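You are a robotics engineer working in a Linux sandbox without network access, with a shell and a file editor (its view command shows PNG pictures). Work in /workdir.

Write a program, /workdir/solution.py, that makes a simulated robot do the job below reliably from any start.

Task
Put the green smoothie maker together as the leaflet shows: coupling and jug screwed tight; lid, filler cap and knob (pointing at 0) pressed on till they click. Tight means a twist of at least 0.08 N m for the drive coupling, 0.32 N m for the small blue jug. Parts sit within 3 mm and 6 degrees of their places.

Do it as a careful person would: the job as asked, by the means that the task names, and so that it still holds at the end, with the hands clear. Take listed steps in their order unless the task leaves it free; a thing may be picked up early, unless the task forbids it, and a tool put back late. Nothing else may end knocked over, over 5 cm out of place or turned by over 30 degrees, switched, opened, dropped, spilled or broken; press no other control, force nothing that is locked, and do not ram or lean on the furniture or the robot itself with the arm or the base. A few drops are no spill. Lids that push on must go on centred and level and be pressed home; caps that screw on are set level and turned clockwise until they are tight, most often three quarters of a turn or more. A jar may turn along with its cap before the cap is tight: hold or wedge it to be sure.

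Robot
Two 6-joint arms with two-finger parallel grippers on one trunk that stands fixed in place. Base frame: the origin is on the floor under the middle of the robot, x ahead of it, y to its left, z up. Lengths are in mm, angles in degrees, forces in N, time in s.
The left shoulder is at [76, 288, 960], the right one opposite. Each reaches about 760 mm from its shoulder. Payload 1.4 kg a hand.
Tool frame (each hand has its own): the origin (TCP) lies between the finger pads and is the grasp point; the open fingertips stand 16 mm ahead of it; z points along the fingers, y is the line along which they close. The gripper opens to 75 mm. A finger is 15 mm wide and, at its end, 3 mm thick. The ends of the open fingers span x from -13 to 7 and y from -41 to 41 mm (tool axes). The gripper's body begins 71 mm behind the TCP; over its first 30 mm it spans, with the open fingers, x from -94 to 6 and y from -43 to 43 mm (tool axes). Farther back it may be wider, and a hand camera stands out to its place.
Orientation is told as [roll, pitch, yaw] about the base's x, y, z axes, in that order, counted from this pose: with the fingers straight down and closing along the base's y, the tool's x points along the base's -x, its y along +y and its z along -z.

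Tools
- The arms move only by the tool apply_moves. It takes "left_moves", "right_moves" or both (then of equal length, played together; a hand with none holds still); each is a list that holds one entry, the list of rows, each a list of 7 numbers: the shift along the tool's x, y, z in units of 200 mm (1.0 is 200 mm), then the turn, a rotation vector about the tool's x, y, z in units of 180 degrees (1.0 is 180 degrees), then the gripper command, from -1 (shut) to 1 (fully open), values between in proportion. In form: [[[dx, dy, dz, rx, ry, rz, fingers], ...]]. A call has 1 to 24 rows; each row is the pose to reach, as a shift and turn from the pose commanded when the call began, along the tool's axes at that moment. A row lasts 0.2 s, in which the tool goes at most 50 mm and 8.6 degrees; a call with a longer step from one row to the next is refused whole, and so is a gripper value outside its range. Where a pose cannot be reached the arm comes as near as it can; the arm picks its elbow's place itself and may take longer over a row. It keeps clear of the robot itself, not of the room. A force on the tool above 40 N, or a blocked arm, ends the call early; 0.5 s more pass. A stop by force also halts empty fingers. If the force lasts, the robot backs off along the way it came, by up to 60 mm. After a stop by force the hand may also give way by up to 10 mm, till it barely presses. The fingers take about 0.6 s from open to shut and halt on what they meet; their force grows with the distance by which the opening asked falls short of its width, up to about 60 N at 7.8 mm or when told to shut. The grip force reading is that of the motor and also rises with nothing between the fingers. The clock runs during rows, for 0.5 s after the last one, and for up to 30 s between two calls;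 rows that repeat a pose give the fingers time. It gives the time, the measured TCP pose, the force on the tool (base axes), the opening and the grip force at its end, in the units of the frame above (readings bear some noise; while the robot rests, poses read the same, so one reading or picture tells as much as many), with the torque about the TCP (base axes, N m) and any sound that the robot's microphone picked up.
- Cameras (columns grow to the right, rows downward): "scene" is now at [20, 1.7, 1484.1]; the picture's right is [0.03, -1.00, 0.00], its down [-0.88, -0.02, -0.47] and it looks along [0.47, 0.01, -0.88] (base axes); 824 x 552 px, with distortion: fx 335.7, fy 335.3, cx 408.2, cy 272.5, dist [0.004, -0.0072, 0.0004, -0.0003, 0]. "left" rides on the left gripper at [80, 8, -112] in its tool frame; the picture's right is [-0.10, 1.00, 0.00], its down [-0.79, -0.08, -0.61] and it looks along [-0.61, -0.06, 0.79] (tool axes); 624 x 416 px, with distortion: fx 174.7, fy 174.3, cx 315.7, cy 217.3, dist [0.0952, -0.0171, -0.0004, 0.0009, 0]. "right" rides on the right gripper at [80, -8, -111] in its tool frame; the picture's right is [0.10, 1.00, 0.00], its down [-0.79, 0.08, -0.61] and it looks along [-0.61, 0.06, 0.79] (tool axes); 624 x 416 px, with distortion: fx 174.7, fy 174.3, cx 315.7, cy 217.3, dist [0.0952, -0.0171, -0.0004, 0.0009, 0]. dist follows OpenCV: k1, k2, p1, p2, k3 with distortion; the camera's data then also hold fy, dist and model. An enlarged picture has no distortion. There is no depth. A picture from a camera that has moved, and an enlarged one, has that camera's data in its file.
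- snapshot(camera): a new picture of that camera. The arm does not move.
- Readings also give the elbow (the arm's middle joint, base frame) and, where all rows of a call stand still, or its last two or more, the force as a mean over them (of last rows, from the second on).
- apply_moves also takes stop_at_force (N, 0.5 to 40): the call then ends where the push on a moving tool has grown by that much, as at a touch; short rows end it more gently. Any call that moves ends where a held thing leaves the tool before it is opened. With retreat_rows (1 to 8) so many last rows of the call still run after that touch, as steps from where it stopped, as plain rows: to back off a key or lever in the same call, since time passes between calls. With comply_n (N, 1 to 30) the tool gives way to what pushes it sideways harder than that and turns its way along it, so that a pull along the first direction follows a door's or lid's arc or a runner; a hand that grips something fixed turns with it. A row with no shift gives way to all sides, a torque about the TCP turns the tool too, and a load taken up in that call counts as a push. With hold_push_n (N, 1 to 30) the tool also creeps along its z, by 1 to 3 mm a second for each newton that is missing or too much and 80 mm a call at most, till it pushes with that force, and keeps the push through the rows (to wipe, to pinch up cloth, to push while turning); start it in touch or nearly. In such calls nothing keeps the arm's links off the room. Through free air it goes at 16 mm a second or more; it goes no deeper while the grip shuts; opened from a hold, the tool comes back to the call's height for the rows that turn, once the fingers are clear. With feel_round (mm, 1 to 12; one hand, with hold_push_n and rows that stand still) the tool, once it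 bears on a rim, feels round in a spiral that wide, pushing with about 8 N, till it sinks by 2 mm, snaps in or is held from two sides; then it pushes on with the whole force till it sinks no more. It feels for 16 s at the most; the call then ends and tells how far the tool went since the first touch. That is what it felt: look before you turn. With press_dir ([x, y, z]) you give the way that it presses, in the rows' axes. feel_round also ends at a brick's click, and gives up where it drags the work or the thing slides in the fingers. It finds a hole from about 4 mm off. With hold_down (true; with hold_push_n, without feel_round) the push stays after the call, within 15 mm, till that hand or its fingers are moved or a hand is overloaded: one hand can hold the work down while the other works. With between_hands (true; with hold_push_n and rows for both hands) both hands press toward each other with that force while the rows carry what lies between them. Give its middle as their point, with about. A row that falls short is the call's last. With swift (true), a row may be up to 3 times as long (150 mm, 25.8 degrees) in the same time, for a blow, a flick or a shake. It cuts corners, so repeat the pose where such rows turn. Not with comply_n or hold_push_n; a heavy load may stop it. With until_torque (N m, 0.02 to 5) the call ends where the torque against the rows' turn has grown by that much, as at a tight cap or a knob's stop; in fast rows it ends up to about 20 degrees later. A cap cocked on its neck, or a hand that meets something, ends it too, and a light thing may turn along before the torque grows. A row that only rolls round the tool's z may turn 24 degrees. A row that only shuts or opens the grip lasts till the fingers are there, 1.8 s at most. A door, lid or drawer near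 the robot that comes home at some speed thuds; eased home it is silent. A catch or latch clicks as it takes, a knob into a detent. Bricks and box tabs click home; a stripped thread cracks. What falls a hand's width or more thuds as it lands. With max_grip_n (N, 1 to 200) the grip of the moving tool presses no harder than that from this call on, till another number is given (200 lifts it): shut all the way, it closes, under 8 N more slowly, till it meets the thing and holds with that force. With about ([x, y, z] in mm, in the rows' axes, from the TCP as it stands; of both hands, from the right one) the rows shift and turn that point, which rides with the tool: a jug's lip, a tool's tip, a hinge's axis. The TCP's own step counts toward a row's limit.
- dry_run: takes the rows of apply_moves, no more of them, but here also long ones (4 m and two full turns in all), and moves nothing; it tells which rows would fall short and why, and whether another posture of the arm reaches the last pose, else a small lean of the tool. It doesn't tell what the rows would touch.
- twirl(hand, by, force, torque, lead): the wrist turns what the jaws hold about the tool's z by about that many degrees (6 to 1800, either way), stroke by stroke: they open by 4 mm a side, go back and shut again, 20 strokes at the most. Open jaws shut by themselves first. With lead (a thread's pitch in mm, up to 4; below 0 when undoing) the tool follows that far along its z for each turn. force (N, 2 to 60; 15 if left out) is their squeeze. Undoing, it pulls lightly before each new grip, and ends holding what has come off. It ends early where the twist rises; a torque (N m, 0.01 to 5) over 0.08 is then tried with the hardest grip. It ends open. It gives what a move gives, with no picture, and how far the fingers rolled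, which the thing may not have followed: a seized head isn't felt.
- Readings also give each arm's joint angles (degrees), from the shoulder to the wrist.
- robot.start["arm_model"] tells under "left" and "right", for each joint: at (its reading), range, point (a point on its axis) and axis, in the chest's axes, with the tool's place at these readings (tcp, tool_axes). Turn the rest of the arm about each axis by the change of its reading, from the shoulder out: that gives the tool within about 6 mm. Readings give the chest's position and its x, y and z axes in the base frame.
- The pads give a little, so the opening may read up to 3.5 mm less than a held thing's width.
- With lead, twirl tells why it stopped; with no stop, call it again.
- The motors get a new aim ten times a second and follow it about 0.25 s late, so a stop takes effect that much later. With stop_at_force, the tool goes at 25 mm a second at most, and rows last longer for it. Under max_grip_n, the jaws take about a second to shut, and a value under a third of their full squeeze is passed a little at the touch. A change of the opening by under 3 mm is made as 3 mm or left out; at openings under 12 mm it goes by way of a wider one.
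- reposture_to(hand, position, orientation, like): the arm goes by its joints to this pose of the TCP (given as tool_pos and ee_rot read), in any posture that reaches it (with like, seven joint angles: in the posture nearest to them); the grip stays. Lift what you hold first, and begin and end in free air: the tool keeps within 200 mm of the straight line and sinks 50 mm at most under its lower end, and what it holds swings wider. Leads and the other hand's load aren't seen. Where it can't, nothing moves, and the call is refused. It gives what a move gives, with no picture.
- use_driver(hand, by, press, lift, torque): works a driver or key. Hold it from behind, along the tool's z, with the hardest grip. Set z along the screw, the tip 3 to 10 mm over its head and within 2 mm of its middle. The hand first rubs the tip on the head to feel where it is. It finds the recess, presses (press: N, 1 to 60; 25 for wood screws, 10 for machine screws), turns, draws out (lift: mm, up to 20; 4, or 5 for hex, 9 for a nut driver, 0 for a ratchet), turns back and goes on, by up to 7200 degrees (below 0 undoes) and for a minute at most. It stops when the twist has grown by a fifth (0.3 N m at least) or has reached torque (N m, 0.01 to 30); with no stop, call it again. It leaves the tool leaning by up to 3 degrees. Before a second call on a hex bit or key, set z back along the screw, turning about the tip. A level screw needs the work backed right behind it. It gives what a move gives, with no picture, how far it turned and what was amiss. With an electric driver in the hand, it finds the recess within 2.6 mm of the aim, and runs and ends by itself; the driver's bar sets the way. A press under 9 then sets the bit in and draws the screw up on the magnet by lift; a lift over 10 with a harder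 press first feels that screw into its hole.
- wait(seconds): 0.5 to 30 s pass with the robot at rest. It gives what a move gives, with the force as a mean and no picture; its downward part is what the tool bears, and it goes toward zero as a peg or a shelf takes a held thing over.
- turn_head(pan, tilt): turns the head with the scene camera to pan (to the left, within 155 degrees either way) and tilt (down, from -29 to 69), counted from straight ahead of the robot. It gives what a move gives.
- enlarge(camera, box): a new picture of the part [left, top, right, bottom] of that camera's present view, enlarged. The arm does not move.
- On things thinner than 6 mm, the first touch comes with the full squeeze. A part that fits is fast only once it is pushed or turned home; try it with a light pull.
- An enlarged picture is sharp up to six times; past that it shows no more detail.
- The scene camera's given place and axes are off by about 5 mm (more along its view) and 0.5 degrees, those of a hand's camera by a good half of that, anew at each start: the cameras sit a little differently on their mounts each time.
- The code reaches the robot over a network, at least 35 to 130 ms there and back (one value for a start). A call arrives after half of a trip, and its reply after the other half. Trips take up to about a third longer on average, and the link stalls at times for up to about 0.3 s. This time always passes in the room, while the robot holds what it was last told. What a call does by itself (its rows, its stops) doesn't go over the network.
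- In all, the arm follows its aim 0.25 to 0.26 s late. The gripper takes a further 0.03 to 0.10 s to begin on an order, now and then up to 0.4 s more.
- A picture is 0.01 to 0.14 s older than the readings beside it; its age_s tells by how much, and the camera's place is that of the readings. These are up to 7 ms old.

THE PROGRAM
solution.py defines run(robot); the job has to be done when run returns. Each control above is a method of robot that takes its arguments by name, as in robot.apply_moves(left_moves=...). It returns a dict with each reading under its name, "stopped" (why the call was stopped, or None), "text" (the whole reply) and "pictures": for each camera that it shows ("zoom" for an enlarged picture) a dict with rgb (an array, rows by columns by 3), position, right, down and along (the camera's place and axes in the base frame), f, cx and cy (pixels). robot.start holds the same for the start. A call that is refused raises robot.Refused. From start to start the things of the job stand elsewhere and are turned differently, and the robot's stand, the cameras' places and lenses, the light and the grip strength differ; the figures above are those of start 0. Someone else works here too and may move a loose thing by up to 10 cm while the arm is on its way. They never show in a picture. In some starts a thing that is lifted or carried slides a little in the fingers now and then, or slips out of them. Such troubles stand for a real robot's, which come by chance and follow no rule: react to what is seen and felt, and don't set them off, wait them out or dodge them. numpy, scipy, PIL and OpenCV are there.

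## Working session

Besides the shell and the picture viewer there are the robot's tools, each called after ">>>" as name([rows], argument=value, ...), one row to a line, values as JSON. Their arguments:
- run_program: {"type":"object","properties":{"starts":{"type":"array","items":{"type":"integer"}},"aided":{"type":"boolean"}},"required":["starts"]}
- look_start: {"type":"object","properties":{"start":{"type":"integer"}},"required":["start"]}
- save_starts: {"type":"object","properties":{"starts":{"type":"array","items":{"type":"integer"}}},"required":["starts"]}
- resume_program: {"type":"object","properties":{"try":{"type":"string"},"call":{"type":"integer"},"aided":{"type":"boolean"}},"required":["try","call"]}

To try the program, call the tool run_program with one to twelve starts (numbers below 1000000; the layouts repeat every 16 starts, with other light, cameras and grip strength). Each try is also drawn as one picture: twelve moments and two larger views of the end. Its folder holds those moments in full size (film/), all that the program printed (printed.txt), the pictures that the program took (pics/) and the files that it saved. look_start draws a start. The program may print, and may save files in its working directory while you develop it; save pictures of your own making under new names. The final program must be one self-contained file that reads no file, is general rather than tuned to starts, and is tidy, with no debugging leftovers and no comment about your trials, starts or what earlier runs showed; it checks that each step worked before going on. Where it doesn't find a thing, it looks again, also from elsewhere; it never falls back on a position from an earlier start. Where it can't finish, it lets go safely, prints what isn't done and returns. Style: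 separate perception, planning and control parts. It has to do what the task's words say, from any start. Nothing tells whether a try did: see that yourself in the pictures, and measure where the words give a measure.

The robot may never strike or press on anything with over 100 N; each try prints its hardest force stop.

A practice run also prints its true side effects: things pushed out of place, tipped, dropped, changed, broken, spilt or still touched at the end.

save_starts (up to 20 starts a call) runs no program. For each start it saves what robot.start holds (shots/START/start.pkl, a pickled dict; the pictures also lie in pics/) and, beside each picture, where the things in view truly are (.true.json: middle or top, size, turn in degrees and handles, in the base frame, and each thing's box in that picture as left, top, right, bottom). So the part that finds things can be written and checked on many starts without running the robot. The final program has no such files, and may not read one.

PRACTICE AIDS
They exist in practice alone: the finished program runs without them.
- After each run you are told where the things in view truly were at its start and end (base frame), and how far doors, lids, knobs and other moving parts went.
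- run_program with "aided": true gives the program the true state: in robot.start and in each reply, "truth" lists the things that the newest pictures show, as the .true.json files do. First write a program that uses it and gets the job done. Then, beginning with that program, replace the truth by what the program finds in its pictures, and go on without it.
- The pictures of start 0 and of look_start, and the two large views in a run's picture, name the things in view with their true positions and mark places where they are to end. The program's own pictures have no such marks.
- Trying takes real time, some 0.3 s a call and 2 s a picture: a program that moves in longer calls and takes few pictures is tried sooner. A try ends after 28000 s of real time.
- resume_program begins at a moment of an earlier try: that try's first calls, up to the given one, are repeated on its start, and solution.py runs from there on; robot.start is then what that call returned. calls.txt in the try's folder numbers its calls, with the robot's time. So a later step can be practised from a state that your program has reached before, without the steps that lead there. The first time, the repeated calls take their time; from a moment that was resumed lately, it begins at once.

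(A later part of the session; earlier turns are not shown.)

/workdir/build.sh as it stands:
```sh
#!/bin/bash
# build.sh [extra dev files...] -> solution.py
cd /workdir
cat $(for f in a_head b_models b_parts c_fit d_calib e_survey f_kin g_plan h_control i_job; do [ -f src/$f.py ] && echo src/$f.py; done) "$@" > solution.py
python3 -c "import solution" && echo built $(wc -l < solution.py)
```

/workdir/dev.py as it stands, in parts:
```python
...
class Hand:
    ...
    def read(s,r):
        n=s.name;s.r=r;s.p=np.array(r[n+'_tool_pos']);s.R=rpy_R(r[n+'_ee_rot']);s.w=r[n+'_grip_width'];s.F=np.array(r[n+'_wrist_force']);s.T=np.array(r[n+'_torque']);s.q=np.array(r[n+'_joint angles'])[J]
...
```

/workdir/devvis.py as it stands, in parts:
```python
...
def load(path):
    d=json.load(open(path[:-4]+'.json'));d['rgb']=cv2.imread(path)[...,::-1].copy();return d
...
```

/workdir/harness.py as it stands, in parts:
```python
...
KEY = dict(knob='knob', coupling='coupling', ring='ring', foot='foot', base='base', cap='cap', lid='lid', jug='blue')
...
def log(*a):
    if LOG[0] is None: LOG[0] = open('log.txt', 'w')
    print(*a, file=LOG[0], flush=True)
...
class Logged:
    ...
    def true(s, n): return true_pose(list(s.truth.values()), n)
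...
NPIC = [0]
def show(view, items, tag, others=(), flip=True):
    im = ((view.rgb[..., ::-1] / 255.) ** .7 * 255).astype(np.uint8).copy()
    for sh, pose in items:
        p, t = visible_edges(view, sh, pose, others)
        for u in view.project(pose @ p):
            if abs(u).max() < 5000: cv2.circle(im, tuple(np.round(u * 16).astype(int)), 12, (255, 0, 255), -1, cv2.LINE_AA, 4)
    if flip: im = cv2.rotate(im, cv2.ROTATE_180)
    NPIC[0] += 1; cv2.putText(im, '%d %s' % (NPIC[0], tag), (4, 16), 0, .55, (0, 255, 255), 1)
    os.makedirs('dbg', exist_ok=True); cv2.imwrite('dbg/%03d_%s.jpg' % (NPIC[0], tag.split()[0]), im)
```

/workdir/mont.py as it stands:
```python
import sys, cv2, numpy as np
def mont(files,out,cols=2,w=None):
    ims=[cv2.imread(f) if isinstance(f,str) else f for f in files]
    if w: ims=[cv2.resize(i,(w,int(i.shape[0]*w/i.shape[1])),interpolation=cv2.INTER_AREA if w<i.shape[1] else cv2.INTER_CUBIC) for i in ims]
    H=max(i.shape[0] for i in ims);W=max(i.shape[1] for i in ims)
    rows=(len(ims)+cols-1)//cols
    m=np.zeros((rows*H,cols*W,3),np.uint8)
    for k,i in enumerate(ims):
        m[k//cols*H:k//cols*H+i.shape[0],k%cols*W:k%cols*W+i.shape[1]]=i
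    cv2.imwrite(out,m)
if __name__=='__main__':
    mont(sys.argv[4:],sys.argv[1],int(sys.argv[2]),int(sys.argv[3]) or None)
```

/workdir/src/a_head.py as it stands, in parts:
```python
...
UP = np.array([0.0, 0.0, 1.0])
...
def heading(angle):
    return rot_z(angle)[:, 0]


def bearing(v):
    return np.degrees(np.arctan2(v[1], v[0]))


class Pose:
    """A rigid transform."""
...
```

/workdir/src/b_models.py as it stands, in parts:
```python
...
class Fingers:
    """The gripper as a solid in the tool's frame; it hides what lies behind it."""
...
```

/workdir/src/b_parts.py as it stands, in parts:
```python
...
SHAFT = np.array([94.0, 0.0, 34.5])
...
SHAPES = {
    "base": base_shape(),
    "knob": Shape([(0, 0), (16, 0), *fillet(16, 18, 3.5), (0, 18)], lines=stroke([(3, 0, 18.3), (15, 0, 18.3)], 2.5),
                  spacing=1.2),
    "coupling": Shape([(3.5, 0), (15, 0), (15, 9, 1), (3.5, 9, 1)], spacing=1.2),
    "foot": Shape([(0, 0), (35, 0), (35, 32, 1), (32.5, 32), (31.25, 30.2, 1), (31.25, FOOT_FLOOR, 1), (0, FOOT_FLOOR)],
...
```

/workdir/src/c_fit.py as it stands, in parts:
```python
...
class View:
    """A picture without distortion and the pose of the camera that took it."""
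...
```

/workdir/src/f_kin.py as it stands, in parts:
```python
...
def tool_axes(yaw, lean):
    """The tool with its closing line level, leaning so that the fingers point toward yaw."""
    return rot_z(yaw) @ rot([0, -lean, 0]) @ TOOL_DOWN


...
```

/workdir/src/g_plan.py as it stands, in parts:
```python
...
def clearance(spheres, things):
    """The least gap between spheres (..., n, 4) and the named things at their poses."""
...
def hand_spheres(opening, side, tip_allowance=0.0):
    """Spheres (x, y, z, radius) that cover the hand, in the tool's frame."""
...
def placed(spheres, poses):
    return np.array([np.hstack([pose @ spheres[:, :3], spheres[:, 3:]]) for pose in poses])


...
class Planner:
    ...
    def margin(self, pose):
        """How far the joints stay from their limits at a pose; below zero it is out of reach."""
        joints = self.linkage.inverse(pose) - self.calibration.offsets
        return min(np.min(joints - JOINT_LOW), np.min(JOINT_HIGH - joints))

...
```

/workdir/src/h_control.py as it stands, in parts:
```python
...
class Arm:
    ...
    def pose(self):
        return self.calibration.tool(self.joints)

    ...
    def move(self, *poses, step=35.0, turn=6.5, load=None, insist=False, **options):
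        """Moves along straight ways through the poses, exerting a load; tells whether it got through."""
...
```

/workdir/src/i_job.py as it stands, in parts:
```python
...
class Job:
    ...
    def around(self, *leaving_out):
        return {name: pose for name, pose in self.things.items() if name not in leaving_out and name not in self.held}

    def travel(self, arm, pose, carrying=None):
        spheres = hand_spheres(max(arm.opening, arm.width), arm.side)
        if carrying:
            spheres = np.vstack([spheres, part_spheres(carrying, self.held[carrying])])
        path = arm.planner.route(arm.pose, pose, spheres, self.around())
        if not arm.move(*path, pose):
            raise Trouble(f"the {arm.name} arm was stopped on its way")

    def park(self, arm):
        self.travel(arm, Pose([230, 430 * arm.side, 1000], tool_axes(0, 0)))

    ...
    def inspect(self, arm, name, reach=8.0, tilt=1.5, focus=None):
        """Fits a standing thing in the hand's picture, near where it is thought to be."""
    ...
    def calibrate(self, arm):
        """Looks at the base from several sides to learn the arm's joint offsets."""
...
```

```bash
cd /workdir; cat > lg.sh <<'E'
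#!/bin/bash
# lg.sh run pattern [width] : log from first match on, without base looks
awk "/$2/{f=1} f" runs/$1/log.txt | grep -v "^look base" | sed -e 's/array//g; s/  */ /g; s/\[ /[/g; s/ clicks 0//; s/apply l rows/L/; s/apply r rows/R/' | cut -c1-${3:-170}
E
chmod +x lg.sh; ./lg.sh 013_start10 "^gauge"; echo; ./lg.sh 013_start5 "^plan knob"
```

```text
gauge knob est [0.9 -0.5 14.9] yaw -0.0 tilt 0.4 | true (([-0.8, -0.9, 16.5]), '.] yaw 95.0 tilt 1') lag [0.1 0.9 0. -0.3 0.2 -0.2]
 #41 t59.8 L 3 p[393. -17.7 813.4] F[1.1 0.1 -0.4] T[-0.07, -0.03, -0.02] w30.6/58 
gauge knob est [-0.5 0.3 9.8] yaw 0.0 tilt 1.0 | true (([-1.8, 0.1, 11.5]), '.] yaw 95.0 tilt 1') lag [-0. 0.7 -0.2 -0.3 -0.2 -0.3]
 #43 t61.2 L 3 p[393.2 -18.4 813.3] F[-0.6 0.4 -0.2] T[0.01, -0.01, -0.01] w30.6/58 
gauge knob est [0.2 -0.1 9.8] yaw 0.1 tilt 0.8 | true (([-1.8, 0.1, 11.5]), '.] yaw 95.0 tilt 1') lag [0.1 0.7 -0.1 -0.3 0.3 -0.1]
 #45 t62.6 L 3 p[392.9 -19. 809.3] F[-1.1 1.1 2.2] T[-0.04, 0.01, 0.01] w30.6/58 
gauge knob est [1.1 0.6 5.8] yaw -0.1 tilt 1.1 | true (([-1.8, -0.9, 8.5]), '.] yaw 95.0 tilt 1') lag [-0.1 0.9 -0.1 -0.3 0. 0.2]
 #47 t63.8 L 2 p[391.1 -20.1 809.1] F[-0.1 -0.4 5.3] T[-0.01, -0.04, -0.02] w30.6/58 
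gauge knob est [-0.2 -0.9 6.2] yaw -0.2 tilt 0.3 | true (([-1.8, -0.9, 7.5]), '.] yaw 95.0 tilt 2') lag [-0.1 0.8 0.9 1.1 -0.1 -0.4]
 #49 t64.9 L 2 p[390.9 -19. 807.4] F[-1.4 0.6 8.5] T[0.04, -0.06, -0.03] w30.6/58 
gauge knob est [-0.2 -0.9 6.2] yaw 0.3 tilt 0.3 | true (([-1.8, -0.9, 7.5]), '.] yaw 95.0 tilt 2') lag [0.5 3.2 1. 2.6 -1. 0.3]
 #51 t66.1 L 2 p[391.4 -17.8 806.7] F[-1.2 0.2 12.3] T[0.05, -0.11, 0.02] w30.6/58 
gauge knob est [-0.2 -0.9 6.2] yaw 0.2 tilt 0.2 | true (([-1.8, -0.9, 7.5]), '.] yaw 95.0 tilt 2') lag [0.3 4.5 1.9 2.9 -1.2 0.7]
 #53 t67.3 L 2 p[390.3 -17. 805.3] F[-0.6 -1. 17. ] T[0.07, -0.15, 0.02] w30.6/58 
gauge knob est [-0.2 -1. 6.2] yaw 0.2 tilt 0.2 | true (([-1.8, -0.9, 7.5]), '.] yaw 95.0 tilt 2') lag [0.4 5.7 3.5 3.6 -1.4 0.8]
 #55 t68.7 L 2 p[389.4 -16.3 804.3] F[-0.5 -0.1 20.9] T[0.09, -0.2, -0.03] w30.6/58 
gauge knob est [-0.1 -1. 6.2] yaw 0.1 tilt 0.3 | true (([-1.8, -0.9, 7.5]), '.] yaw 95.0 tilt 2') lag [0.4 7. 3.9 5. -1.6 0.8]
 #57 t69.9 L 2 p[387.8 -15.1 802.4] F[-1.8 -0.5 24.7] T[0.01, -0.21, 0.02] w30.6/58 
gauge knob est [-0.1 -1. 6.2] yaw 0.1 tilt 0.2 | true (([-1.8, -0.9, 7.5]), '.] yaw 95.0 tilt 2') lag [0.4 8.4 4.1 6.1 -1.9 0.8]
 #59 t71.1 L 2 p[386.3 -14. 797. ] F[-0.1 -2. 30.1] T[0.09, -0.27, -0.04] w30.6/58 
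gauge knob est [-0.1 -1.1 6.1] yaw 0.0 tilt 0.2 | true (([-1.8, -0.9, 7.5]), '.] yaw 95.0 tilt 2') lag [0.5 9. 6.2 6.7 -2.2 0.8]
held knob [387.6 -6.1 772. ] yaw 95.3 tilt 1.9 q 0.97 shift [-0. 0. 0.] [-0. -0.1 -0. ] true knob [401. -14. 782.] yaw 95.0 tilt 2
pressed knob est [-0.1 -0.9 6.1] yaw -0.0 tilt 0.3 | true (([-1.8, -0.9, 7.5]), '.] yaw 95.0 tilt 2') lag [0.5 9. 6.1 6.7 -2.2 0.8]
 #62 t73.7 L 8 p[392.2 -18.6 809.3] F[-0.1 -0.8 3.8] T[0.04, -0.02, -0.03] w30.6/58 
 #63 t74.7 L 1 p[387.7 -13.7 804.9] F[0.6 0.2 0.1] T[0.02, -0.03, 0.0] w47.6/0 
 #64 t75.9 L 3 p[386.8 -12. 835.5] F[0.4 -0.1 -1.6] T[-0.02, -0.01, -0.01] w47.6/0 
look knob [398.1 -9.6 778.5] yaw 90.2 tilt 2.2 q 0.95 132 true knob [404. -13. 776.] yaw 85.0 tilt 0

plan knob 1.4022124897163717 -5 0 60 216.1715752804057
 #30 t48.8 L 23 p[511.7 169.7 786.1] F[-3.3 0.1 0.7] T[-0.04, 0.01, -0.04] w48.1/0 
look knob [507. 181.9 770.9] yaw -77.3 tilt 0.1 q 0.86 71 true knob [513. 201. 744.] yaw -75.0 tilt 0
 #32 t49.8 L 1 p[512.1 196. 797.7] F[3. -0.6 -0.7] T[0.01, -0.02, 0.0] w48.1/0 
look knob [504.8 184.4 767.4] yaw -76.9 tilt 0.3 q 0.92 131 true knob [513. 201. 744.] yaw -75.0 tilt 0
 #34 t51.1 L 3 p[511. 195.2 781.4] F[0.3 0.4 0. ] T[-0.01, 0.02, -0.01] w48.1/0 
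 #35 t51.9 L 1 p[512.6 197.1 778.2] F[-1.2 -0.3 0.4] T[0.01, 0.0, 0.01] w48.1/0 
reach knob [1.2 0.1 -0.1]
 #36 t53.0 apply {'max_grip_n': 200} l rows 1 p[513.7 197. 776.8] F[-1.9 1.1 0.3] T[-0.05, 0.03, 0.01] w0.0/44 
look knob [503.9 182.6 767.8] yaw -77.5 tilt 0.6 q 0.80 85 true knob [513. 201. 744.] yaw -75.0 tilt 0
 #38 t54.1 L 2 p[512.3 197.5 794.4] F[-1.8 0.5 0.1] T[-0.02, -0.04, 0.01] w0.0/44 
held knob [504.8 182.7 784. ] yaw -92.9 tilt 0.7 q 0.46 shift [1.2 -0.7 -0.9] [0.1 -0.4 -15.6] true knob [513. 201. 744.] yaw -75.0 tilt 0
 #40 t59.7 L 24 p[431.8 98.3 848. ] F[3.4 -2.2 0.1] T[0.0, 0.04, 0.02] w0.0/44 
 #41 t64.4 L 21 p[388.8 -12.8 826.3] F[1.2 -0.9 0.1] T[0.03, 0.02, 0.0] w0.0/44 
 #43 t65.3 L 1 p[388.7 -11.9 825.2] F[-0.1 0. 0.4] T[0.03, 0.03, -0.01] w0.0/44 
held knob [380. -13.3 811.1] yaw 73.1 tilt 0.1 q 0.23 shift [1.1 -8.2 2.3] [-0.2 -0.1 -11.9] true knob [513. 201. 744.] yaw -75.0 tilt 0
 #46 t66.6 L 2 p[388.3 -12.2 811.1] F[0. 0.9 0.8] T[0.01, 0.0, -0.03] w0.0/44 
gauge knob est [-0.5 0.7 16.9] yaw -0.0 tilt 0.3 | true (([110.4, 221.9, -30.5]), '] yaw -75.0 tilt 0') lag [-0.2 0.6 0.6 -0.6 0.3 -0.3]
 #48 t68.0 L 3 p[392.7 -15.1 808. ] F[-1.2 0.6 1.1] T[0.02, 0.02, -0.01] w0.0/43 
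gauge knob est [3.5 -3.2 14.6] yaw 0.2 tilt 0.9 | true (([110.4, 221.9, -30.5]), '] yaw -75.0 tilt 0') lag [-0.1 1.2 -0.4 0.3 0.3 -0.3]
 #50 t69.3 L 3 p[388.4 -11.1 802.6] F[-1. 0.4 0. ] T[0.02, -0.03, 0.02] w0.0/44 
gauge knob est [-1.3 1.2 9. ] yaw -0.2 tilt 1.0 | true (([110.4, 221.9, -30.5]), '] yaw -75.0 tilt 0') lag [-0.1 0.9 -0.2 -0.1 -0.2 0.1]
 #52 t70.7 L 3 p[388.7 -11.6 802.8] F[-0.3 0.9 0. ] T[0.01, -0.01, -0.02] w0.0/44 
gauge knob est [-1.1 0.2 9.2] yaw 0.0 tilt 0.7 | true (([110.4, 221.9, -30.5]), '] yaw -75.0 tilt 0') lag [0. 0.8 -0.2 -0.3 0.2 -0.3]
 #54 t72.0 L 3 p[388.9 -11.1 801.7] F[-1.2 0.5 0. ] T[0.01, -0.02, 0.02] w0.0/44 
gauge knob est [-0.9 1.2 8. ] yaw 0.1 tilt 0.9 | true (([110.4, 221.9, -30.5]), '] yaw -75.0 tilt 0') lag [-0. 0.7 -0.2 -0.5 0.5 -0.2]
 #56 t73.3 L 3 p[389.6 -12.3 799.5] F[-0.1 0.8 0. ] T[0.05, -0.02, -0.01] w0.0/44 
gauge knob est [-0.3 -0.8 6. ] yaw -0.3 tilt 0.7 | true (([110.4, 221.9, -30.5]), '] yaw -75.0 tilt 0') lag [0.1 0.8 -0.1 -0.8 0.2 0.3]
 #58 t74.5 L 2 p[387.6 -11.6 794.5] F[1.5 -2.2 4.2] T[-0.04, 0.06, 0.0] w0.0/44 
gauge knob est [-3.4 -0. 0.9] yaw -0.1 tilt 0.9 | true (([110.4, 221.9, -30.5]), '] yaw -75.0 tilt 0') lag [0.2 0.3 0.5 -0.3 -1.1 -0.3]
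 #60 t75.6 L 2 p[387. -11.8 793.9] F[-1.3 0.6 10.2] T[-0.06, 0.06, -0.03] w0.0/44 
gauge knob est [-4. -0.2 0.6] yaw -0.1 tilt 1.0 | true (([110.4, 221.9, -30.5]), '] yaw -75.0 tilt 0') lag [0.3 3.3 1.2 -1.8 -2. -0.2]
 #62 t76.7 L 2 p[386.6 -11.4 793.7] F[-1.6 1. 14.9] T[-0.1, 0.09, -0.04] w0.0/44 
gauge knob est [-4.5 0.2 0.3] yaw -0.0 tilt 1.2 | true (([110.4, 221.9, -30.5]), '] yaw -75.0 tilt 0') lag [0.3 4.6 2.3 -2.5 -3.6 -0. ]
 #64 t77.9 L 2 p[386. -10.9 793.7] F[-1.2 1. 20. ] T[-0.12, 0.07, -0.04] w0.0/44 
gauge knob est [-5.1 0.6 -0. ] yaw -0.1 tilt 1.2 | true (([110.4, 221.9, -30.5]), '] yaw -75.0 tilt 0') lag [0.3 5.9 2.7 -2.9 -5.1 0.1]
 #66 t79.0 L 2 p[385.4 -10.3 792.9] F[-0.4 0.1 24.4] T[-0.17, 0.09, -0.01] w0.0/44 
gauge knob est [-5.7 1.4 -0.8] yaw -0.1 tilt 1.3 | true (([110.4, 221.9, -30.5]), '] yaw -75.0 tilt 0') lag [0.3 7.2 3.2 -3.3 -6.7 0.1]
 #68 t80.2 L 2 p[385. -10. 791.9] F[-3.3 1.6 28.2] T[-0.15, 0.1, -0.04] w0.0/44 
gauge knob est [-6. 1.3 -1.7] yaw -0.1 tilt 1.6 | true (([110.4, 221.9, -30.5]), '] yaw -75.0 tilt 0') lag [0.3 8.5 3.5 -4.3 -8.6 0.2]
 #70 t81.5 L 2 p[382.6 -7.1 787.3] F[-3.8 2.2 33.1] T[-0.23, 0.11, -0.04] w0.0/44 
gauge knob est [-8.6 4.9 -6. ] yaw 0.0 tilt 2.5 | true (([110.4, 221.9, -30.5]), '] yaw -75.0 tilt 0') lag [0.1 9.8 4.7 -5.1 -10.2 0.2]
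held knob [369.8 -9.6 776.1] yaw 70.0 tilt 2.5 q 0.35 shift [-0.7 -8.9 3.8] [-0.6 0.2 -15.2] true knob [513. 201. 744.] yaw -75.0 tilt 0
pressed knob est [-8.6 4.9 -6. ] yaw 0.0 tilt 2.5 | true (([110.4, 221.9, -30.5]), '] yaw -75.0 tilt 0') lag [0.1 9.8 4.8 -5.1 -10.2 0.2]
 #73 t84.0 L 8 p[387.8 -10.7 794.8] F[0.4 -2.2 4. ] T[-0.04, 0.04, -0.01] w0.0/44 
 #74 t85.1 L 1 p[375.6 1.5 797.5] F[-2.2 0.5 8.1] T[-0.19, -0.02, -0.08] w48.1/0 
 #75 t86.3 L 3 p[376.1 2.1 828.9] F[-0.8 -0.5 -0.5] T[-0.03, -0.02, -0.01] w48.3/0 
look knob [380.6 -1.7 775.1] yaw 96.8 tilt 0.8 q 0.28 87 true knob [513. 201. 744.] yaw -75.0 tilt 0
```

```bash
cd /workdir; ./lg.sh 013_start7 "^gauge" | grep -v "^ #" | cut -c1-150 | head -40; echo; ./lg.sh 013_start11 "^plan foot" 150 | grep -v "^ #"; echo;  ./lg.sh 013_start12 "^plan foot" 200; python3 - <<'E'
import json,glob
for f in glob.glob('/workdir/shots/10/pics/*scene.true.json'):
    d=json.load(open(f))
    for t in (d if isinstance(d,list) else d.get('things',d)): print({k:t[k] for k in t if k not in('box',)})
E
```

```text
gauge coupling est [-6.6 -0.1 13.5] yaw -0.3 tilt 1.4 | true (([-40.4, 11.5, 14.8]), '] yaw -55.0 tilt 1') lag [-0.1 0.7 0.3 -1.3 1.1 -0.2]
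gauge coupling est [2.2 -2.1 14.2] yaw -0.5 tilt 0.6 | true (([-32.4, 8.5, 15.8]), '] yaw -55.0 tilt 1') lag [-0.1 1.2 -0.4 -0.6 1.6 0.1]
gauge coupling est [-1. 0.6 8.7] yaw -0.5 tilt 1.0 | true (([-35.4, 12.5, 10.8]), '] yaw -55.0 tilt 1') lag [0. 0.9 -0.2 -1. 1. 0.2]
gauge coupling est [0.3 -0.9 8.8] yaw -0.5 tilt 0.8 | true (([-33.4, 11.5, 10.8]), '] yaw -55.0 tilt 1') lag [0.1 0.9 -0.1 -1. 1.1 0.2]
gauge coupling est [1.4 -0.1 8.9] yaw -0.6 tilt 0.8 | true (([-33.4, 11.5, 10.8]), '] yaw -55.0 tilt 1') lag [-0. 0.9 0.1 -0.3 1.3 0. ]
gauge coupling est [0.5 -0.7 8.8] yaw -0.6 tilt 0.7 | true (([-33.4, 11.5, 10.8]), '] yaw -55.0 tilt 1') lag [0. 1. -0.1 -0. 0.5 -0.5]
gauge coupling est [0.8 -0. 8.6] yaw -0.3 tilt 0.7 | true (([-33.4, 11.5, 10.8]), '] yaw -55.0 tilt 1') lag [-0. 1.1 -0.1 0.1 1.1 -0.3]
gauge coupling est [0.3 -0.6 8.5] yaw -0.4 tilt 0.7 | true (([-33.4, 11.5, 10.8]), '] yaw -55.0 tilt 1') lag [0. 1.1 -0.1 0.2 0.4 -0.4]
gauge coupling est [0.1 -0.8 8.6] yaw -0.5 tilt 0.9 | true (([-33.4, 11.5, 10.8]), '] yaw -55.0 tilt 1') lag [0.1 1.2 -0.1 0.3 0.9 -0.3]
gauge coupling est [0.8 0.3 8.5] yaw -0.5 tilt 0.9 | true (([-33.4, 11.5, 10.8]), '] yaw -55.0 tilt 1') lag [0. 1.2 -0.1 0.4 1.1 0.1]
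gauge coupling est [-0. -1. 8.5] yaw -0.6 tilt 0.9 | true (([-33.4, 11.5, 10.8]), '] yaw -55.0 tilt 1') lag [0.1 1.3 -0.1 0.5 0.3 -0.4]
spiral 0 [1.2 0.9 0. 0. ]
gauge coupling est [-0. -0.4 8.5] yaw -0.6 tilt 1.0 | true (([-33.4, 11.5, 10.8]), '] yaw -55.0 tilt 1') lag [0.1 1.4 0.3 0.3 1.2 0.2]
spiral 12 [-0.7 2.1 0. -0. ]
gauge coupling est [0.2 -0.1 8.5] yaw -0.4 tilt 1.0 | true (([-33.4, 11.5, 10.8]), '] yaw -55.0 tilt 1') lag [0. 1.3 0.4 0.6 0.6 -0.3]
spiral 24 [-2.9 0. 0. 0. ]
gauge coupling est [0.1 -0.5 8.5] yaw -0.5 tilt 1.0 | true (([-33.4, 11.5, 10.8]), '] yaw -55.0 tilt 1') lag [0.1 1.3 0.5 0.3 -0.3 -0.6]
spiral 36 [-1.1 -3.4 0. 0. ]
gauge coupling est [-0.5 -1.5 8.4] yaw -0.5 tilt 0.9 | true (([-33.4, 11.5, 10.8]), '] yaw -55.0 tilt 1') lag [0.1 1.4 0.4 -0.4 -0.7 -0.6]
spiral 48 [3.5 -2.6 0. -0. ]
gauge coupling est [0.4 -0.6 8.6] yaw -0.7 tilt 1.0 | true (([-33.4, 11.5, 10.8]), '] yaw -55.0 tilt 1') lag [0.1 1.4 0.3 -1. 0.9 -0.1]
spiral 60 [4.1 3. 0. 0. ]
gauge coupling est [1.2 0.7 8.6] yaw -0.6 tilt 1.4 | true (([-33.4, 11.5, 10.8]), '] yaw -55.0 tilt 1') lag [0.1 1.3 0.5 -0. 1.8 0.3]
spiral 72 [-1.8 5.5 0. -0. ]
gauge coupling est [0.6 1.3 8.5] yaw -0.5 tilt 1.5 | true (([-33.4, 12.5, 10.8]), '] yaw -55.0 tilt 1') lag [0.1 1.3 0.4 1.2 0.7 -0.3]
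spiral 84 [-6.5 -0. 0. -0. ]
gauge coupling est [0.4 -0.2 8.5] yaw -0.3 tilt 1.0 | true (([-33.4, 12.5, 10.8]), '] yaw -55.0 tilt 1') lag [0. 1.3 0.5 0.9 -0.9 -0.7]

plan foot 1.5985743472950027 20 -1 20 -63.65806508998028
look foot [577.6 177.5 735.4] yaw 17.2 tilt 0.2 q 0.25 365 true foot [561. 234. 744.] yaw 0.0 tilt 0
look foot [566.4 181.6 737.1] yaw 16.9 tilt 0.2 q 0.19 313 true foot [561. 234. 744.] yaw 0.0 tilt 0
reach foot [-0. 0.7 1.6]
look foot [569. 175.2 739.5] yaw 18.5 tilt 0.3 q 0.24 265 true foot [561. 234. 744.] yaw 0.0 tilt 0
held foot [563.2 192.5 757.2] yaw -8.3 tilt 0.2 q 0.20 shift [-5. 7.9 -4.5] [-0.2 -0.1 -13.3] true foot [561. 234. 744.] yaw 0.0 tilt 0
held foot [487.4 -19.8 866.8] yaw -78.9 tilt 1.6 q 0.12 shift [1.2 -3. 5.5] [-0.3 0.8 -0.2] true foot [561. 234. 744.] yaw 0.0 tilt 0
gauge foot est [-1. 1.5 17.9] yaw -0.4 tilt 0.4 | true (([72.2, 254.2, -88.8]), '4.] yaw 0.0 tilt 0') lag [-0.2 -1.1 0.7 -0.8 -0.4 0.2]
gauge foot est [3.5 -3. 20.2] yaw -0.1 tilt 0.9 | true (([72.2, 254.2, -88.8]), '4.] yaw 0.0 tilt 0') lag [0. 0.5 0.3 -0.4 -0.3 -0.3]
gauge foot est [1.9 -1.4 16.9] yaw 0.1 tilt 0.3 | true (([72.2, 254.2, -88.8]), '4.] yaw 0.0 tilt 0') lag [-0. 1. 0. 0.1 0.1 -0.2]
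gauge foot est [-0.2 0.2 10.9] yaw 0.1 tilt 0.6 | true (([72.2, 254.2, -88.8]), '4.] yaw 0.0 tilt 0') lag [0. 0.9 -0.2 0.3 -0.4 0.4]
gauge foot est [-0.9 0.6 6.2] yaw -0.0 tilt 1.1 | true (([72.2, 254.2, -88.8]), '4.] yaw 0.0 tilt 0') lag [-0. 0.7 -0.2 0.1 -0.4 0.4]
lower foot est [-2.8 2.4 -4.5] yaw 0.1 tilt 1.4 | true (([72.2, 254.2, -88.8]), '4.] yaw 0.0 tilt 0') lag [-0. -1.8 1. -1. 0.2 0.4]
lower foot est [-4.2 2.2 -13.7] yaw -0.0 tilt 1.3 | true (([72.2, 254.2, -88.8]), '4.] yaw 0.0 tilt 0') lag [0. -0.8 0.7 -0.5 -0.3 0.4]
lower foot est [-2. 3.4 -19.7] yaw 0.0 tilt 1.0 | true (([72.2, 254.2, -88.8]), '4.] yaw 0.0 tilt 0') lag [0.1 -0.6 0.9 -0.7 -0.2 0.2]
lower foot est [-1.9 3.3 -22.6] yaw 0.3 tilt 0.7 | true (([72.2, 254.2, -88.8]), '4.] yaw 0.0 tilt 0') lag [-0.3 -0.1 0.8 -0.7 -0.3 -0.2]
lower foot est [-2.4 3.1 -23.7] yaw 0.2 tilt 0.6 | true (([72.2, 254.2, -88.8]), '4.] yaw 0.0 tilt 0') lag [-0.3 1.1 0.5 -0.6 -0.4 0.4]
lower foot est [-2.2 3. -23.6] yaw 0.2 tilt 0.7 | true (([72.2, 254.2, -88.8]), '4.] yaw 0.0 tilt 0') lag [-0.2 1.5 1. -1.1 -0.5 0.4]
held foot [478.7 -16.7 804.3] yaw -93.6 tilt 1.1 q 0.37 shift [-8. -0.5 -3.2] [-0.9 0.6 -15. ] true foot [561. 234. 744.] yaw 0.0 tilt 0
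gauge foot est [-1. 4.2 -23.6] yaw 0.2 tilt 0.8 | true (([72.2, 254.2, -88.8]), '4.] yaw 0.0 tilt 0') lag [-0.3 1.4 1.2 -1.3 -0.4 0.3]
look foot [485.9 -17.5 814.7] yaw -93.6 tilt 0.2 q 0.52 248 true foot [561. 234. 744.] yaw 0.0 tilt 0

plan foot 1.5941402055635883 20 1 -30 -3.2963777305042186
 #28 t44.7 L 16 p[574.9 380.7 825.4] F[-2.4 -0.2 -0.1] T[0.02, -0.01, 0.02] w23.7/0 
look foot [525.9 360.6 739.7] yaw -119.5 tilt 0.7 q 0.87 370 true foot [542. 353. 744.] yaw -120.0 tilt 0
 #30 t46.0 L 1 p[554. 386.7 793.5] F[2.3 0.7 -0.8] T[0.03, 0.03, 0.01] w23.7/0 
look foot [527.1 360.2 741.7] yaw -119.3 tilt 0.4 q 0.75 329 true foot [542. 353. 744.] yaw -120.0 tilt 0
 #32 t47.3 L 2 p[561. 387.1 791. ] F[1.8 0.4 0.4] T[0.01, 0.03, -0.02] w23.7/0 
reach foot [0.6 -0.3 0.6]
 #33 t48.3 apply {'max_grip_n': 200} l rows 1 p[560.5 387. 790.1] F[-1.3 -0.9 1.2] T[0.05, 0.0, 0.01] w3.9/61 
look foot [529.9 358.1 740.1] yaw -113.0 tilt 0.3 q 0.75 306 true foot [546. 352. 744.] yaw -114.0 tilt 1
 #35 t49.5 L 2 p[557.7 386.7 802.1] F[2.5 0.2 -2.3] T[0.03, 0.02, 0.0] w3.9/60 
 #37 t50.4 L 1 p[558.8 386.9 804.7] F[0.6 -1.2 -0.5] T[0.05, -0.01, 0.0] w3.9/60 
held foot [527.5 357.4 755.5] yaw -113.1 tilt 1.3 q 0.76 shift [-0. -0.2 -0.1] [-0.2 0.1 -0.1] true foot [543. 352. 756.] yaw -114.0 tilt 2
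 #39 t52.5 L 21 p[561.7 354.7 876.6] F[1.1 -0.4 0.5] T[0.02, 0.02, 0.0] w0.0/46 stopped in row 6 (left hand): the held thing left the tool; the commanded pose is now the measured one
{'name': 'green motor base', 'centre': [505.0, -4.0, 792.0], 'size': [128.0, 199.0, 104.0], 'yaw': -85.0, 'tilt': 0, 'foot_top_z': [740.0, 844.0]}
{'name': 'jug foot', 'centre': [559.0, 310.0, 760.0], 'size': [90.0, 70.0, 32.0], 'yaw': -172.0, 'tilt': 0, 'foot_top_z': [744.0, 776.0]}
{'name': 'sealing ring', 'centre': [528.0, 180.0, 754.0], 'size': [59.0, 59.0, 4.0], 'yaw': -90.0, 'tilt': 0, 'foot_top_z': [752.0, 756.0]}
{'name': 'speed knob', 'centre': [421.0, 314.0, 753.0], 'size': [32.0, 32.0, 18.0], 'yaw': -131.0, 'tilt': 0, 'foot_top_z': [744.0, 762.0]}
{'name': 'drive coupling', 'centre': [433.0, 180.0, 750.0], 'size': [30.0, 30.0, 12.0], 'yaw': -90.0, 'tilt': 0, 'foot_top_z': [744.0, 756.0]}
{'name': 'small blue jug', 'centre': [568.0, -336.0, 819.0], 'size': [154.0, 111.0, 150.0], 'yaw': 93.0, 'tilt': 0, 'foot_top_z': [744.0, 894.0]}
{'name': 'small black lid', 'centre': [472.0, -205.0, 759.0], 'size': [116.0, 116.0, 30.0], 'yaw': -87.0, 'tilt': 0, 'foot_top_z': [744.0, 774.0]}
{'name': 'yellow filler cap', 'centre': [454.0, -369.0, 758.0], 'size': [44.0, 44.0, 28.0], 'yaw': -87.0, 'tilt': 0, 'foot_top_z': [744.0, 772.0]}
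{'name': 'baking tray', 'centre': [488.0, 240.0, 746.0], 'size': [300.0, 240.0, 12.0], 'yaw': -90.0, 'tilt': 0, 'foot_top_z': [740.0, 752.0]}
{'name': 'baking tray', 'centre': [520.0, -281.0, 746.0], 'size': [300.0, 240.0, 12.0], 'yaw': -87.0, 'tilt': 0, 'foot_top_z': [740.0, 752.0]}
```

```bash
cd /workdir; ls runs/013_start10/dbg | tail -16 | tr '\n' ' '; ls runs/013_start10/pics | tail -5; d=runs/013_start10/dbg; python3 mont.py /tmp/m.png 2 624 $(ls $d/*base* | sed -n '9p;11p') $(ls $d/* | tail -3 | sed -n '1p;3p'); cat shapes0.py | head -30
```

```text
012_held-knob.jpg 013_base.jpg 014_held-knob.jpg 015_base.jpg 016_base.jpg 017_base.jpg 018_base.jpg 019_base.jpg 020_base.jpg 021_base.jpg 022_base.jpg 023_base.jpg 024_base.jpg 025_base.jpg 026_held-knob.jpg 027_knob.jpg 071_zoom.png
072_zoom.json
072_zoom.png
077_zoom.json
077_zoom.png
def knob(r=16,h=18,f=3.5,p0=3,p1=15,pw=2.5):
    return Shape([(0,0),(r,0),*fillet(r,h,f),(0,h)],lines=stroke([(p0,0,h+.3),(p1,0,h+.3)],pw),spacing=1.2)
def coupling(r=15,h=9,rh=3.5):
    return Shape([(rh,0),(r,0),(r,h,1),(rh,h,1)],spacing=1.2)
def foot(r=35,h=32,ri=30,fl=19,lw=6,lh=11,lr=45):
    lugs=[[(33,-lw,0),(lr,lw,lh)],[(-lr,-lw,0),(-33,lw,lh)]]
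    return Shape([(0,0),(r,0),(r,h,1),(ri,h,1),(ri,fl,1),(0,fl)],boxes=lugs,lines=sum([box_edges(*b) for b in lugs],[]))
def ring(r=29.5,ri=23,h=4):
    return Shape([(ri,0),(r,0),(r,h,1),(ri,h,1)],spacing=1.5)
def cap(r=22,h=28,f=4.5,z=7.5,rp=16.5):
    return Shape([(0,0),(rp,0),(rp,z),(r,z),*fillet(r,h,f),(0,h)],spacing=1.5)
def lid(r=58,z0=10,z1=15,rp=49,rb=26,h=30,rh=18,rc=20,zh=10):
    return Shape([(0,0),(rp,0),(rp,z0),(r,z0),(r,z1,1),(rb,z1),(rb,h,1),(rc,h,1),(rh,h-2),(rh,zh),(0,zh)],spacing=2.5)
def jug(r=55,h=150,rn=30,zn=12,rs=43,zs=32,w=2,hx=0,hz=0,hr=6.5):
    path=np.array([(57,0,131),(80,0,129.5),(88,0,126),(91.5,0,118),(88.5,0,72),(85,0,66),(80,0,64),(50,0,53)])+[hx,0,hz]
    return Shape([(rn-w,0),(rn,0),(rn,zn),(rs,zs),(r,h,1),(r-w,h),(rs-w,zs),(rn-w,zn)],rods=[(path[i],path[i+1],hr) for i in (0,3,6)],clear=True,spacing=3)
DIGITS=[[[(-2.6,0),(-2.3,2.6),(-1.1,4.1),(1.1,4.1),(2.3,2.6),(2.6,0),(2.3,-2.6),(1.1,-4.1),(-1.1,-4.1),(-2.3,-2.6),(-2.6,0)]],
[[(0.3,4),(0.3,-3.4)],[(-3.4,-4.2),(3.4,-4.2)]],
[[(-2.6,2.3),(-1.7,3.9),(0,4.3),(1.8,3.8),(2.5,2.2),(1.7,0.4),(-2,-2.8)],[(-3,-4.2),(3.4,-4.2)]],
[[(-2.6,2.4),(-1.5,4),(0,4.3),(1.8,3.8),(2.4,2.3),(1.6,0.7)],[(1.8,-0.6),(2.7,-2.2),(1.9,-3.8),(0,-4.3),(-1.9,-3.8),(-2.8,-2.2)]]]
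def base(ro=45,ri=35.75,z0=92.75,h=104,sw=7.75,sx=94,pz=34.5,pw=43,px=134.5,pr=5,sr=3,sh=8,kh=8,dr=26.2,dx=-0.2,dy=-0.3):
    lines=[]
    for s in (-1,1):
        for t in (-1,1):
            a,b=[np.array([t*sw,s*np.sqrt(r*r-sw*sw),h]) for r in (ri,ro)]
            lines+=[(a,b),(a,a-(h-z0)*UP),(b,b-(h-z0)*UP)]
    for k,g in enumerate(DIGITS):
        c=np.array([sx+dx,dy,pz])+dr*heading(45*k-90)
        for st in g: lines+=stroke([c+[-v,u,0] for u,v in st],1.6)
    x,y,z=px-pr,pw-pr,pz-pr
```

View /tmp/m.png

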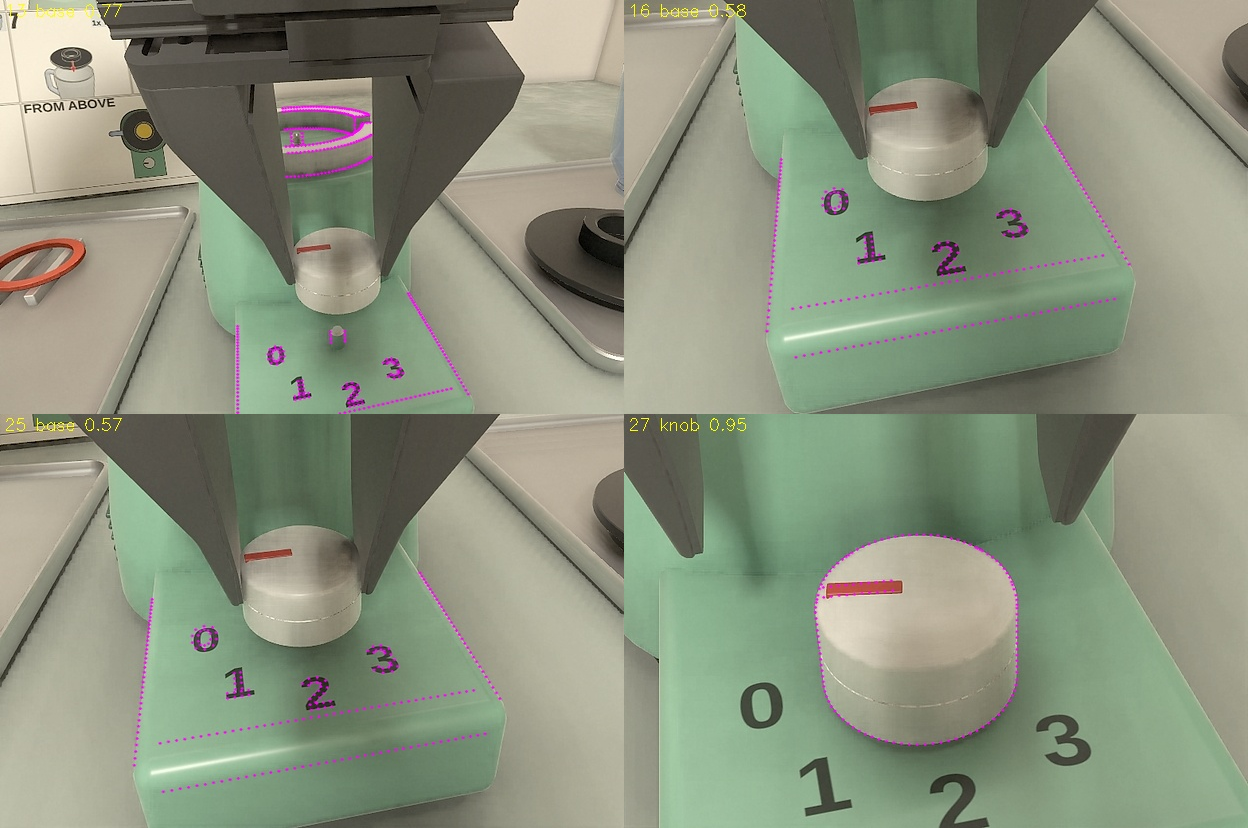

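```bash
cd /workdir; python3 - <<'E'
s=open('harness.py').read()
s=s.replace("    os.makedirs('dbg', exist_ok=True); cv2.imwrite(", """    os.makedirs('dbg', exist_ok=True)
    nm = lambda sh: next((k for k in SHAPES if SHAPES[k] is sh), getattr(sh, 'half', 0) * 2)
    pickle.dump(dict(f=view.f, c=view.centre, png=cv2.imencode('.png', view.rgb)[1], cam=(view.pose.p, view.pose.R), items=[(nm(a), b.p, b.R) for a, b in items], others=[(nm(a), b.p, b.R) for a, b in others]), open('dbg/%03d_%s.pkl' % (NPIC[0], tag.split()[0]), 'wb'))
    cv2.imwrite(""")
open('harness.py','w').write(s)
E
cat >> devvis.py <<'E'
def loadpk(path):
    d=pickle.load(open(path,'rb'));R=d['cam'][1]
    v=View(dict(f=d['f'],cx=d['c'][0],cy=d['c'][1],rgb=cv2.imdecode(d['png'],1)),Pose(*d['cam']))
    mk=lambda n:SHAPES[n] if isinstance(n,str) else Fingers(n)
    return dict(v=v,name=d['items'][0][0],pose=Pose(*d['items'][0][1:]),others=[(mk(n),Pose(p,R)) for n,p,R in d['others']],path=path)
E
cat > exp3.py <<'E'

def begin(robot):
    J = Job(Logged(robot))
    J.right.move(Pose([230, -430, 1000], tool_axes(0, 0))); J.left.move(Pose([230, 430, 1000], tool_axes(0, 0)))
    J.robot.turn_head(pan=0, tilt=57); J.robot.snapshot(camera='scene')
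    for n in KEY: J.things[n] = J.robot.true(n)
    return J

def run(robot):
    J = begin(robot)
    for A in (J.left, J.right):
        J.calibrate(A)
        A.opening = 75
        for spot, size, hs, leans in ((SHAFT, 55, (40, 75), (0, 30)), (98 * UP, 45, (45, 70), (15, 40))):
            for h in hs:
                for lean in leans:
                    for sw in (-40, 0, 40):
                        b = J.things['base']; yaw = bearing(b @ spot - A.linkage.root) + sw
                        P = Pose(b @ spot + h * UP - (h - 35) * heading(yaw), tool_axes(yaw, lean))
                        if A.planner.margin(P) < 3 or clearance(placed(hand_spheres(75, A.side), [P]), J.around())[0] < 10: continue
                        J.travel(A, P)
                        J.inspect(A, 'base', 12, focus=(spot, size))
                        if sw == 0: J.inspect(A, 'base', 12, focus=((30, 0, 50), 110))
        if A is J.right:
            for n in ('jug', 'lid', 'cap'):
                for h, lean, sw, back in ((50, 25, 0, 30), (40, 40, 35, 0), (40, 40, -35, 0), (60, 10, 0, 60), (20, 50, 0, 0)):
                    b = J.things[n]; yaw = bearing(b.p - A.linkage.root) + sw
                    P = Pose(b.p + (h + SHAPES[n].height) * UP - back * heading(yaw), tool_axes(yaw, lean))
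                    if A.planner.margin(P) < 3 or clearance(placed(hand_spheres(75, A.side), [P]), J.around())[0] < 10: continue
                    J.travel(A, P); J.inspect(A, n, 20, tilt=3)
        J.park(A)
E
./build.sh harness.py exp3.py
```

```text
built 1282
```

>>> run_program(starts=[10,15], aided=true)

```text
start 10: the program ran to its end; ended at 256 s after 171 calls; force stops 0; side effects: none; picture: runs/014_start10/film.png
truly, at the start (base frame, mm): green motor base middle [505.0, -4.0, 792.0], turned -85.0 degrees; jug foot middle [559.0, 310.0, 760.0], turned -172.0 degrees; sealing ring middle [528.0, 180.0, 754.0], turned -90.0 degrees; speed knob middle [421.0, 314.0, 753.0], turned -131.0 degrees; drive coupling middle [433.0, 180.0, 750.0], turned -90.0 degrees; small blue jug middle [568.0, -336.0, 819.0], turned 93.0 degrees; small black lid middle [472.0, -205.0, 759.0], turned -87.0 degrees; yellow filler cap middle [454.0, -369.0, 758.0], turned -87.0 degrees; baking tray middle [488.0, 240.0, 746.0], turned -90.0 degrees; baking tray middle [520.0, -281.0, 746.0], turned -87.0 degrees
truly, at the end (base frame, mm): green motor base middle [505.0, -4.0, 792.0], turned -85.0 degrees; jug foot middle [559.0, 310.0, 760.0], turned -172.0 degrees; sealing ring middle [528.0, 180.0, 754.0], turned -90.0 degrees; speed knob middle [421.0, 314.0, 753.0], turned -131.0 degrees; drive coupling middle [433.0, 180.0, 750.0], turned -90.0 degrees; small blue jug middle [568.0, -336.0, 819.0], turned 93.0 degrees; small black lid middle [472.0, -205.0, 759.0], turned -87.0 degrees; yellow filler cap middle [454.0, -369.0, 758.0], turned -87.0 degrees; baking tray middle [488.0, 240.0, 746.0], turned -90.0 degrees; baking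 tray middle [520.0, -281.0, 746.0], turned -87.0 degrees

start 15: the program ran to its end; ended at 251 s after 193 calls; force stops 0; side effects: none; picture: runs/014_start15/film.png
truly, at the start (base frame, mm): green motor base middle [418.0, -31.0, 792.0], turned -59.0 degrees; jug foot middle [290.0, 300.0, 760.0], turned 148.0 degrees; sealing ring middle [352.0, 182.0, 754.0], turned -45.0 degrees; speed knob middle [231.0, 175.0, 753.0], turned -96.0 degrees; drive coupling middle [285.0, 115.0, 750.0], turned -45.0 degrees; small blue jug middle [765.0, -201.0, 819.0], turned 116.0 degrees; small black lid middle [625.0, -121.0, 759.0], turned -64.0 degrees; baking tray middle [281.0, 197.0, 746.0], turned -45.0 degrees; leaflet middle [525.0, 404.0, 873.0], turned -45.0 degrees
truly, at the end (base frame, mm): green motor base middle [418.0, -31.0, 792.0], turned -59.0 degrees; jug foot middle [290.0, 300.0, 760.0], turned 148.0 degrees; sealing ring middle [352.0, 182.0, 754.0], turned -45.0 degrees; speed knob middle [231.0, 175.0, 753.0], turned -96.0 degrees; drive coupling middle [285.0, 115.0, 750.0], turned -45.0 degrees; small blue jug middle [765.0, -201.0, 819.0], turned 116.0 degrees; small black lid middle [625.0, -121.0, 759.0], turned -64.0 degrees; yellow filler cap middle [675.0, -278.0, 758.0], turned -64.0 degrees; leaflet middle [525.0, 404.0, 873.0], turned -45.0 degrees; baking tray middle [281.0, 197.0, 746.0], turned -45.0 degrees
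```

```bash
cd /workdir; for s in 10 15; do grep "^look" runs/014_start$s/log.txt | awk '{for(i=1;i<=NF;i++) if($i=="q") printf "%s:%s ", substr($2,1,1), $(i+1)}'; echo; done; grep -E "^look (jug|lid|cap)" runs/014_start10/log.txt | cut -c1-130; d=runs/014_start10/dbg; python3 mont.py /tmp/m.png 4 400 $(ls $d/*.jpg | sed -n '6p;7p;8p;9p;11p;13p;17p;22p;24p;28p;31p;33p')
```

```text
b:0.71 b:0.69 b:0.94 b:0.92 b:0.97 b:0.83 b:0.59 b:0.90 b:0.97 b:0.83 b:0.67 b:0.71 b:0.71 b:0.79 b:0.44 b:0.95 b:0.96 b:0.97 b:0.97 b:0.97 b:0.98 b:0.94 b:0.97 b:0.95 b:0.95 b:0.90 b:0.93 b:0.94 b:0.81 b:0.50 b:0.67 b:0.91 b:0.67 b:0.83 b:0.38 b:0.61 b:0.75 b:0.68 b:0.97 b:0.95 b:0.94 b:0.95 b:0.98 b:0.97 b:0.92 b:0.96 j:0.62 j:0.62 j:0.62 j:0.63 l:0.91 l:0.91 l:0.88 l:0.91 l:0.82 c:0.96 c:0.88 c:0.96 c:0.94 
b:0.59 b:0.64 b:0.76 b:0.65 b:0.73 b:0.33 b:0.27 b:0.47 b:0.27 b:0.34 b:0.51 b:0.28 b:0.67 b:0.78 b:0.63 b:0.84 b:0.69 b:0.79 b:0.61 b:0.82 b:0.67 b:0.81 b:0.64 b:0.90 b:0.86 b:0.91 b:0.80 b:0.90 b:0.89 b:0.87 b:0.92 b:0.94 b:0.95 b:0.76 b:0.92 b:0.45 b:0.70 b:0.63 b:0.52 b:0.42 b:0.93 b:0.54 b:0.44 b:0.75 b:0.75 b:0.96 b:0.95 b:0.90 b:0.94 b:0.96 b:0.96 b:0.97 b:0.95 b:0.97 b:0.98 b:0.88 b:0.96 b:0.96 b:0.97 b:0.95 b:0.97 l:0.51 l:0.49 l:0.54 l:0.80 c:0.84 
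look jug [ 563.6 -313.3  744.6] yaw -85.2 tilt 0.6 q 0.62 474 true jug [ 566.9 -314.5  744. ] yaw -87.0 tilt 0
look jug [ 563.6 -314.1  744.2] yaw -84.7 tilt 1.0 q 0.62 404 true jug [ 566.9 -314.5  744. ] yaw -87.0 tilt 0
look jug [ 564.4 -313.8  743.7] yaw -87.0 tilt 1.5 q 0.62 391 true jug [ 566.9 -314.5  744. ] yaw -87.0 tilt 0
look jug [ 567.  -316.7  737.4] yaw -86.5 tilt 1.7 q 0.63 461 true jug [ 566.9 -314.5  744. ] yaw -87.0 tilt 0
look lid [ 466.8 -203.5  743.3] yaw -87.0 tilt 0.4 q 0.91 347 true lid [ 472. -205.  744.] yaw -87.0 tilt 0
look lid [ 467.  -203.7  742.8] yaw -87.0 tilt 0.2 q 0.91 360 true lid [ 472. -205.  744.] yaw -87.0 tilt 0
look lid [ 466.4 -202.6  744.4] yaw -87.0 tilt 0.3 q 0.88 362 true lid [ 472. -205.  744.] yaw -87.0 tilt 0
look lid [ 466.8 -203.5  743.3] yaw -87.0 tilt 0.5 q 0.91 338 true lid [ 472. -205.  744.] yaw -87.0 tilt 0
look lid [ 465.6 -202.2  744.2] yaw -87.0 tilt 0.4 q 0.82 351 true lid [ 472. -205.  744.] yaw -87.0 tilt 0
look cap [ 449.6 -368.2  744.6] yaw -87.0 tilt 0.5 q 0.96 138 true cap [ 454. -369.  744.] yaw -87.0 tilt 0
look cap [ 449.3 -368.6  743.3] yaw -87.0 tilt 0.9 q 0.88 145 true cap [ 454. -369.  744.] yaw -87.0 tilt 0
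look cap [ 449.4 -368.8  744. ] yaw -87.0 tilt 0.6 q 0.96 137 true cap [ 454. -369.  744.] yaw -87.0 tilt 0
look cap [ 449.2 -365.4  744.7] yaw -87.0 tilt 0.3 q 0.94 156 true cap [ 454. -369.  744.] yaw -87.0 tilt 0
```

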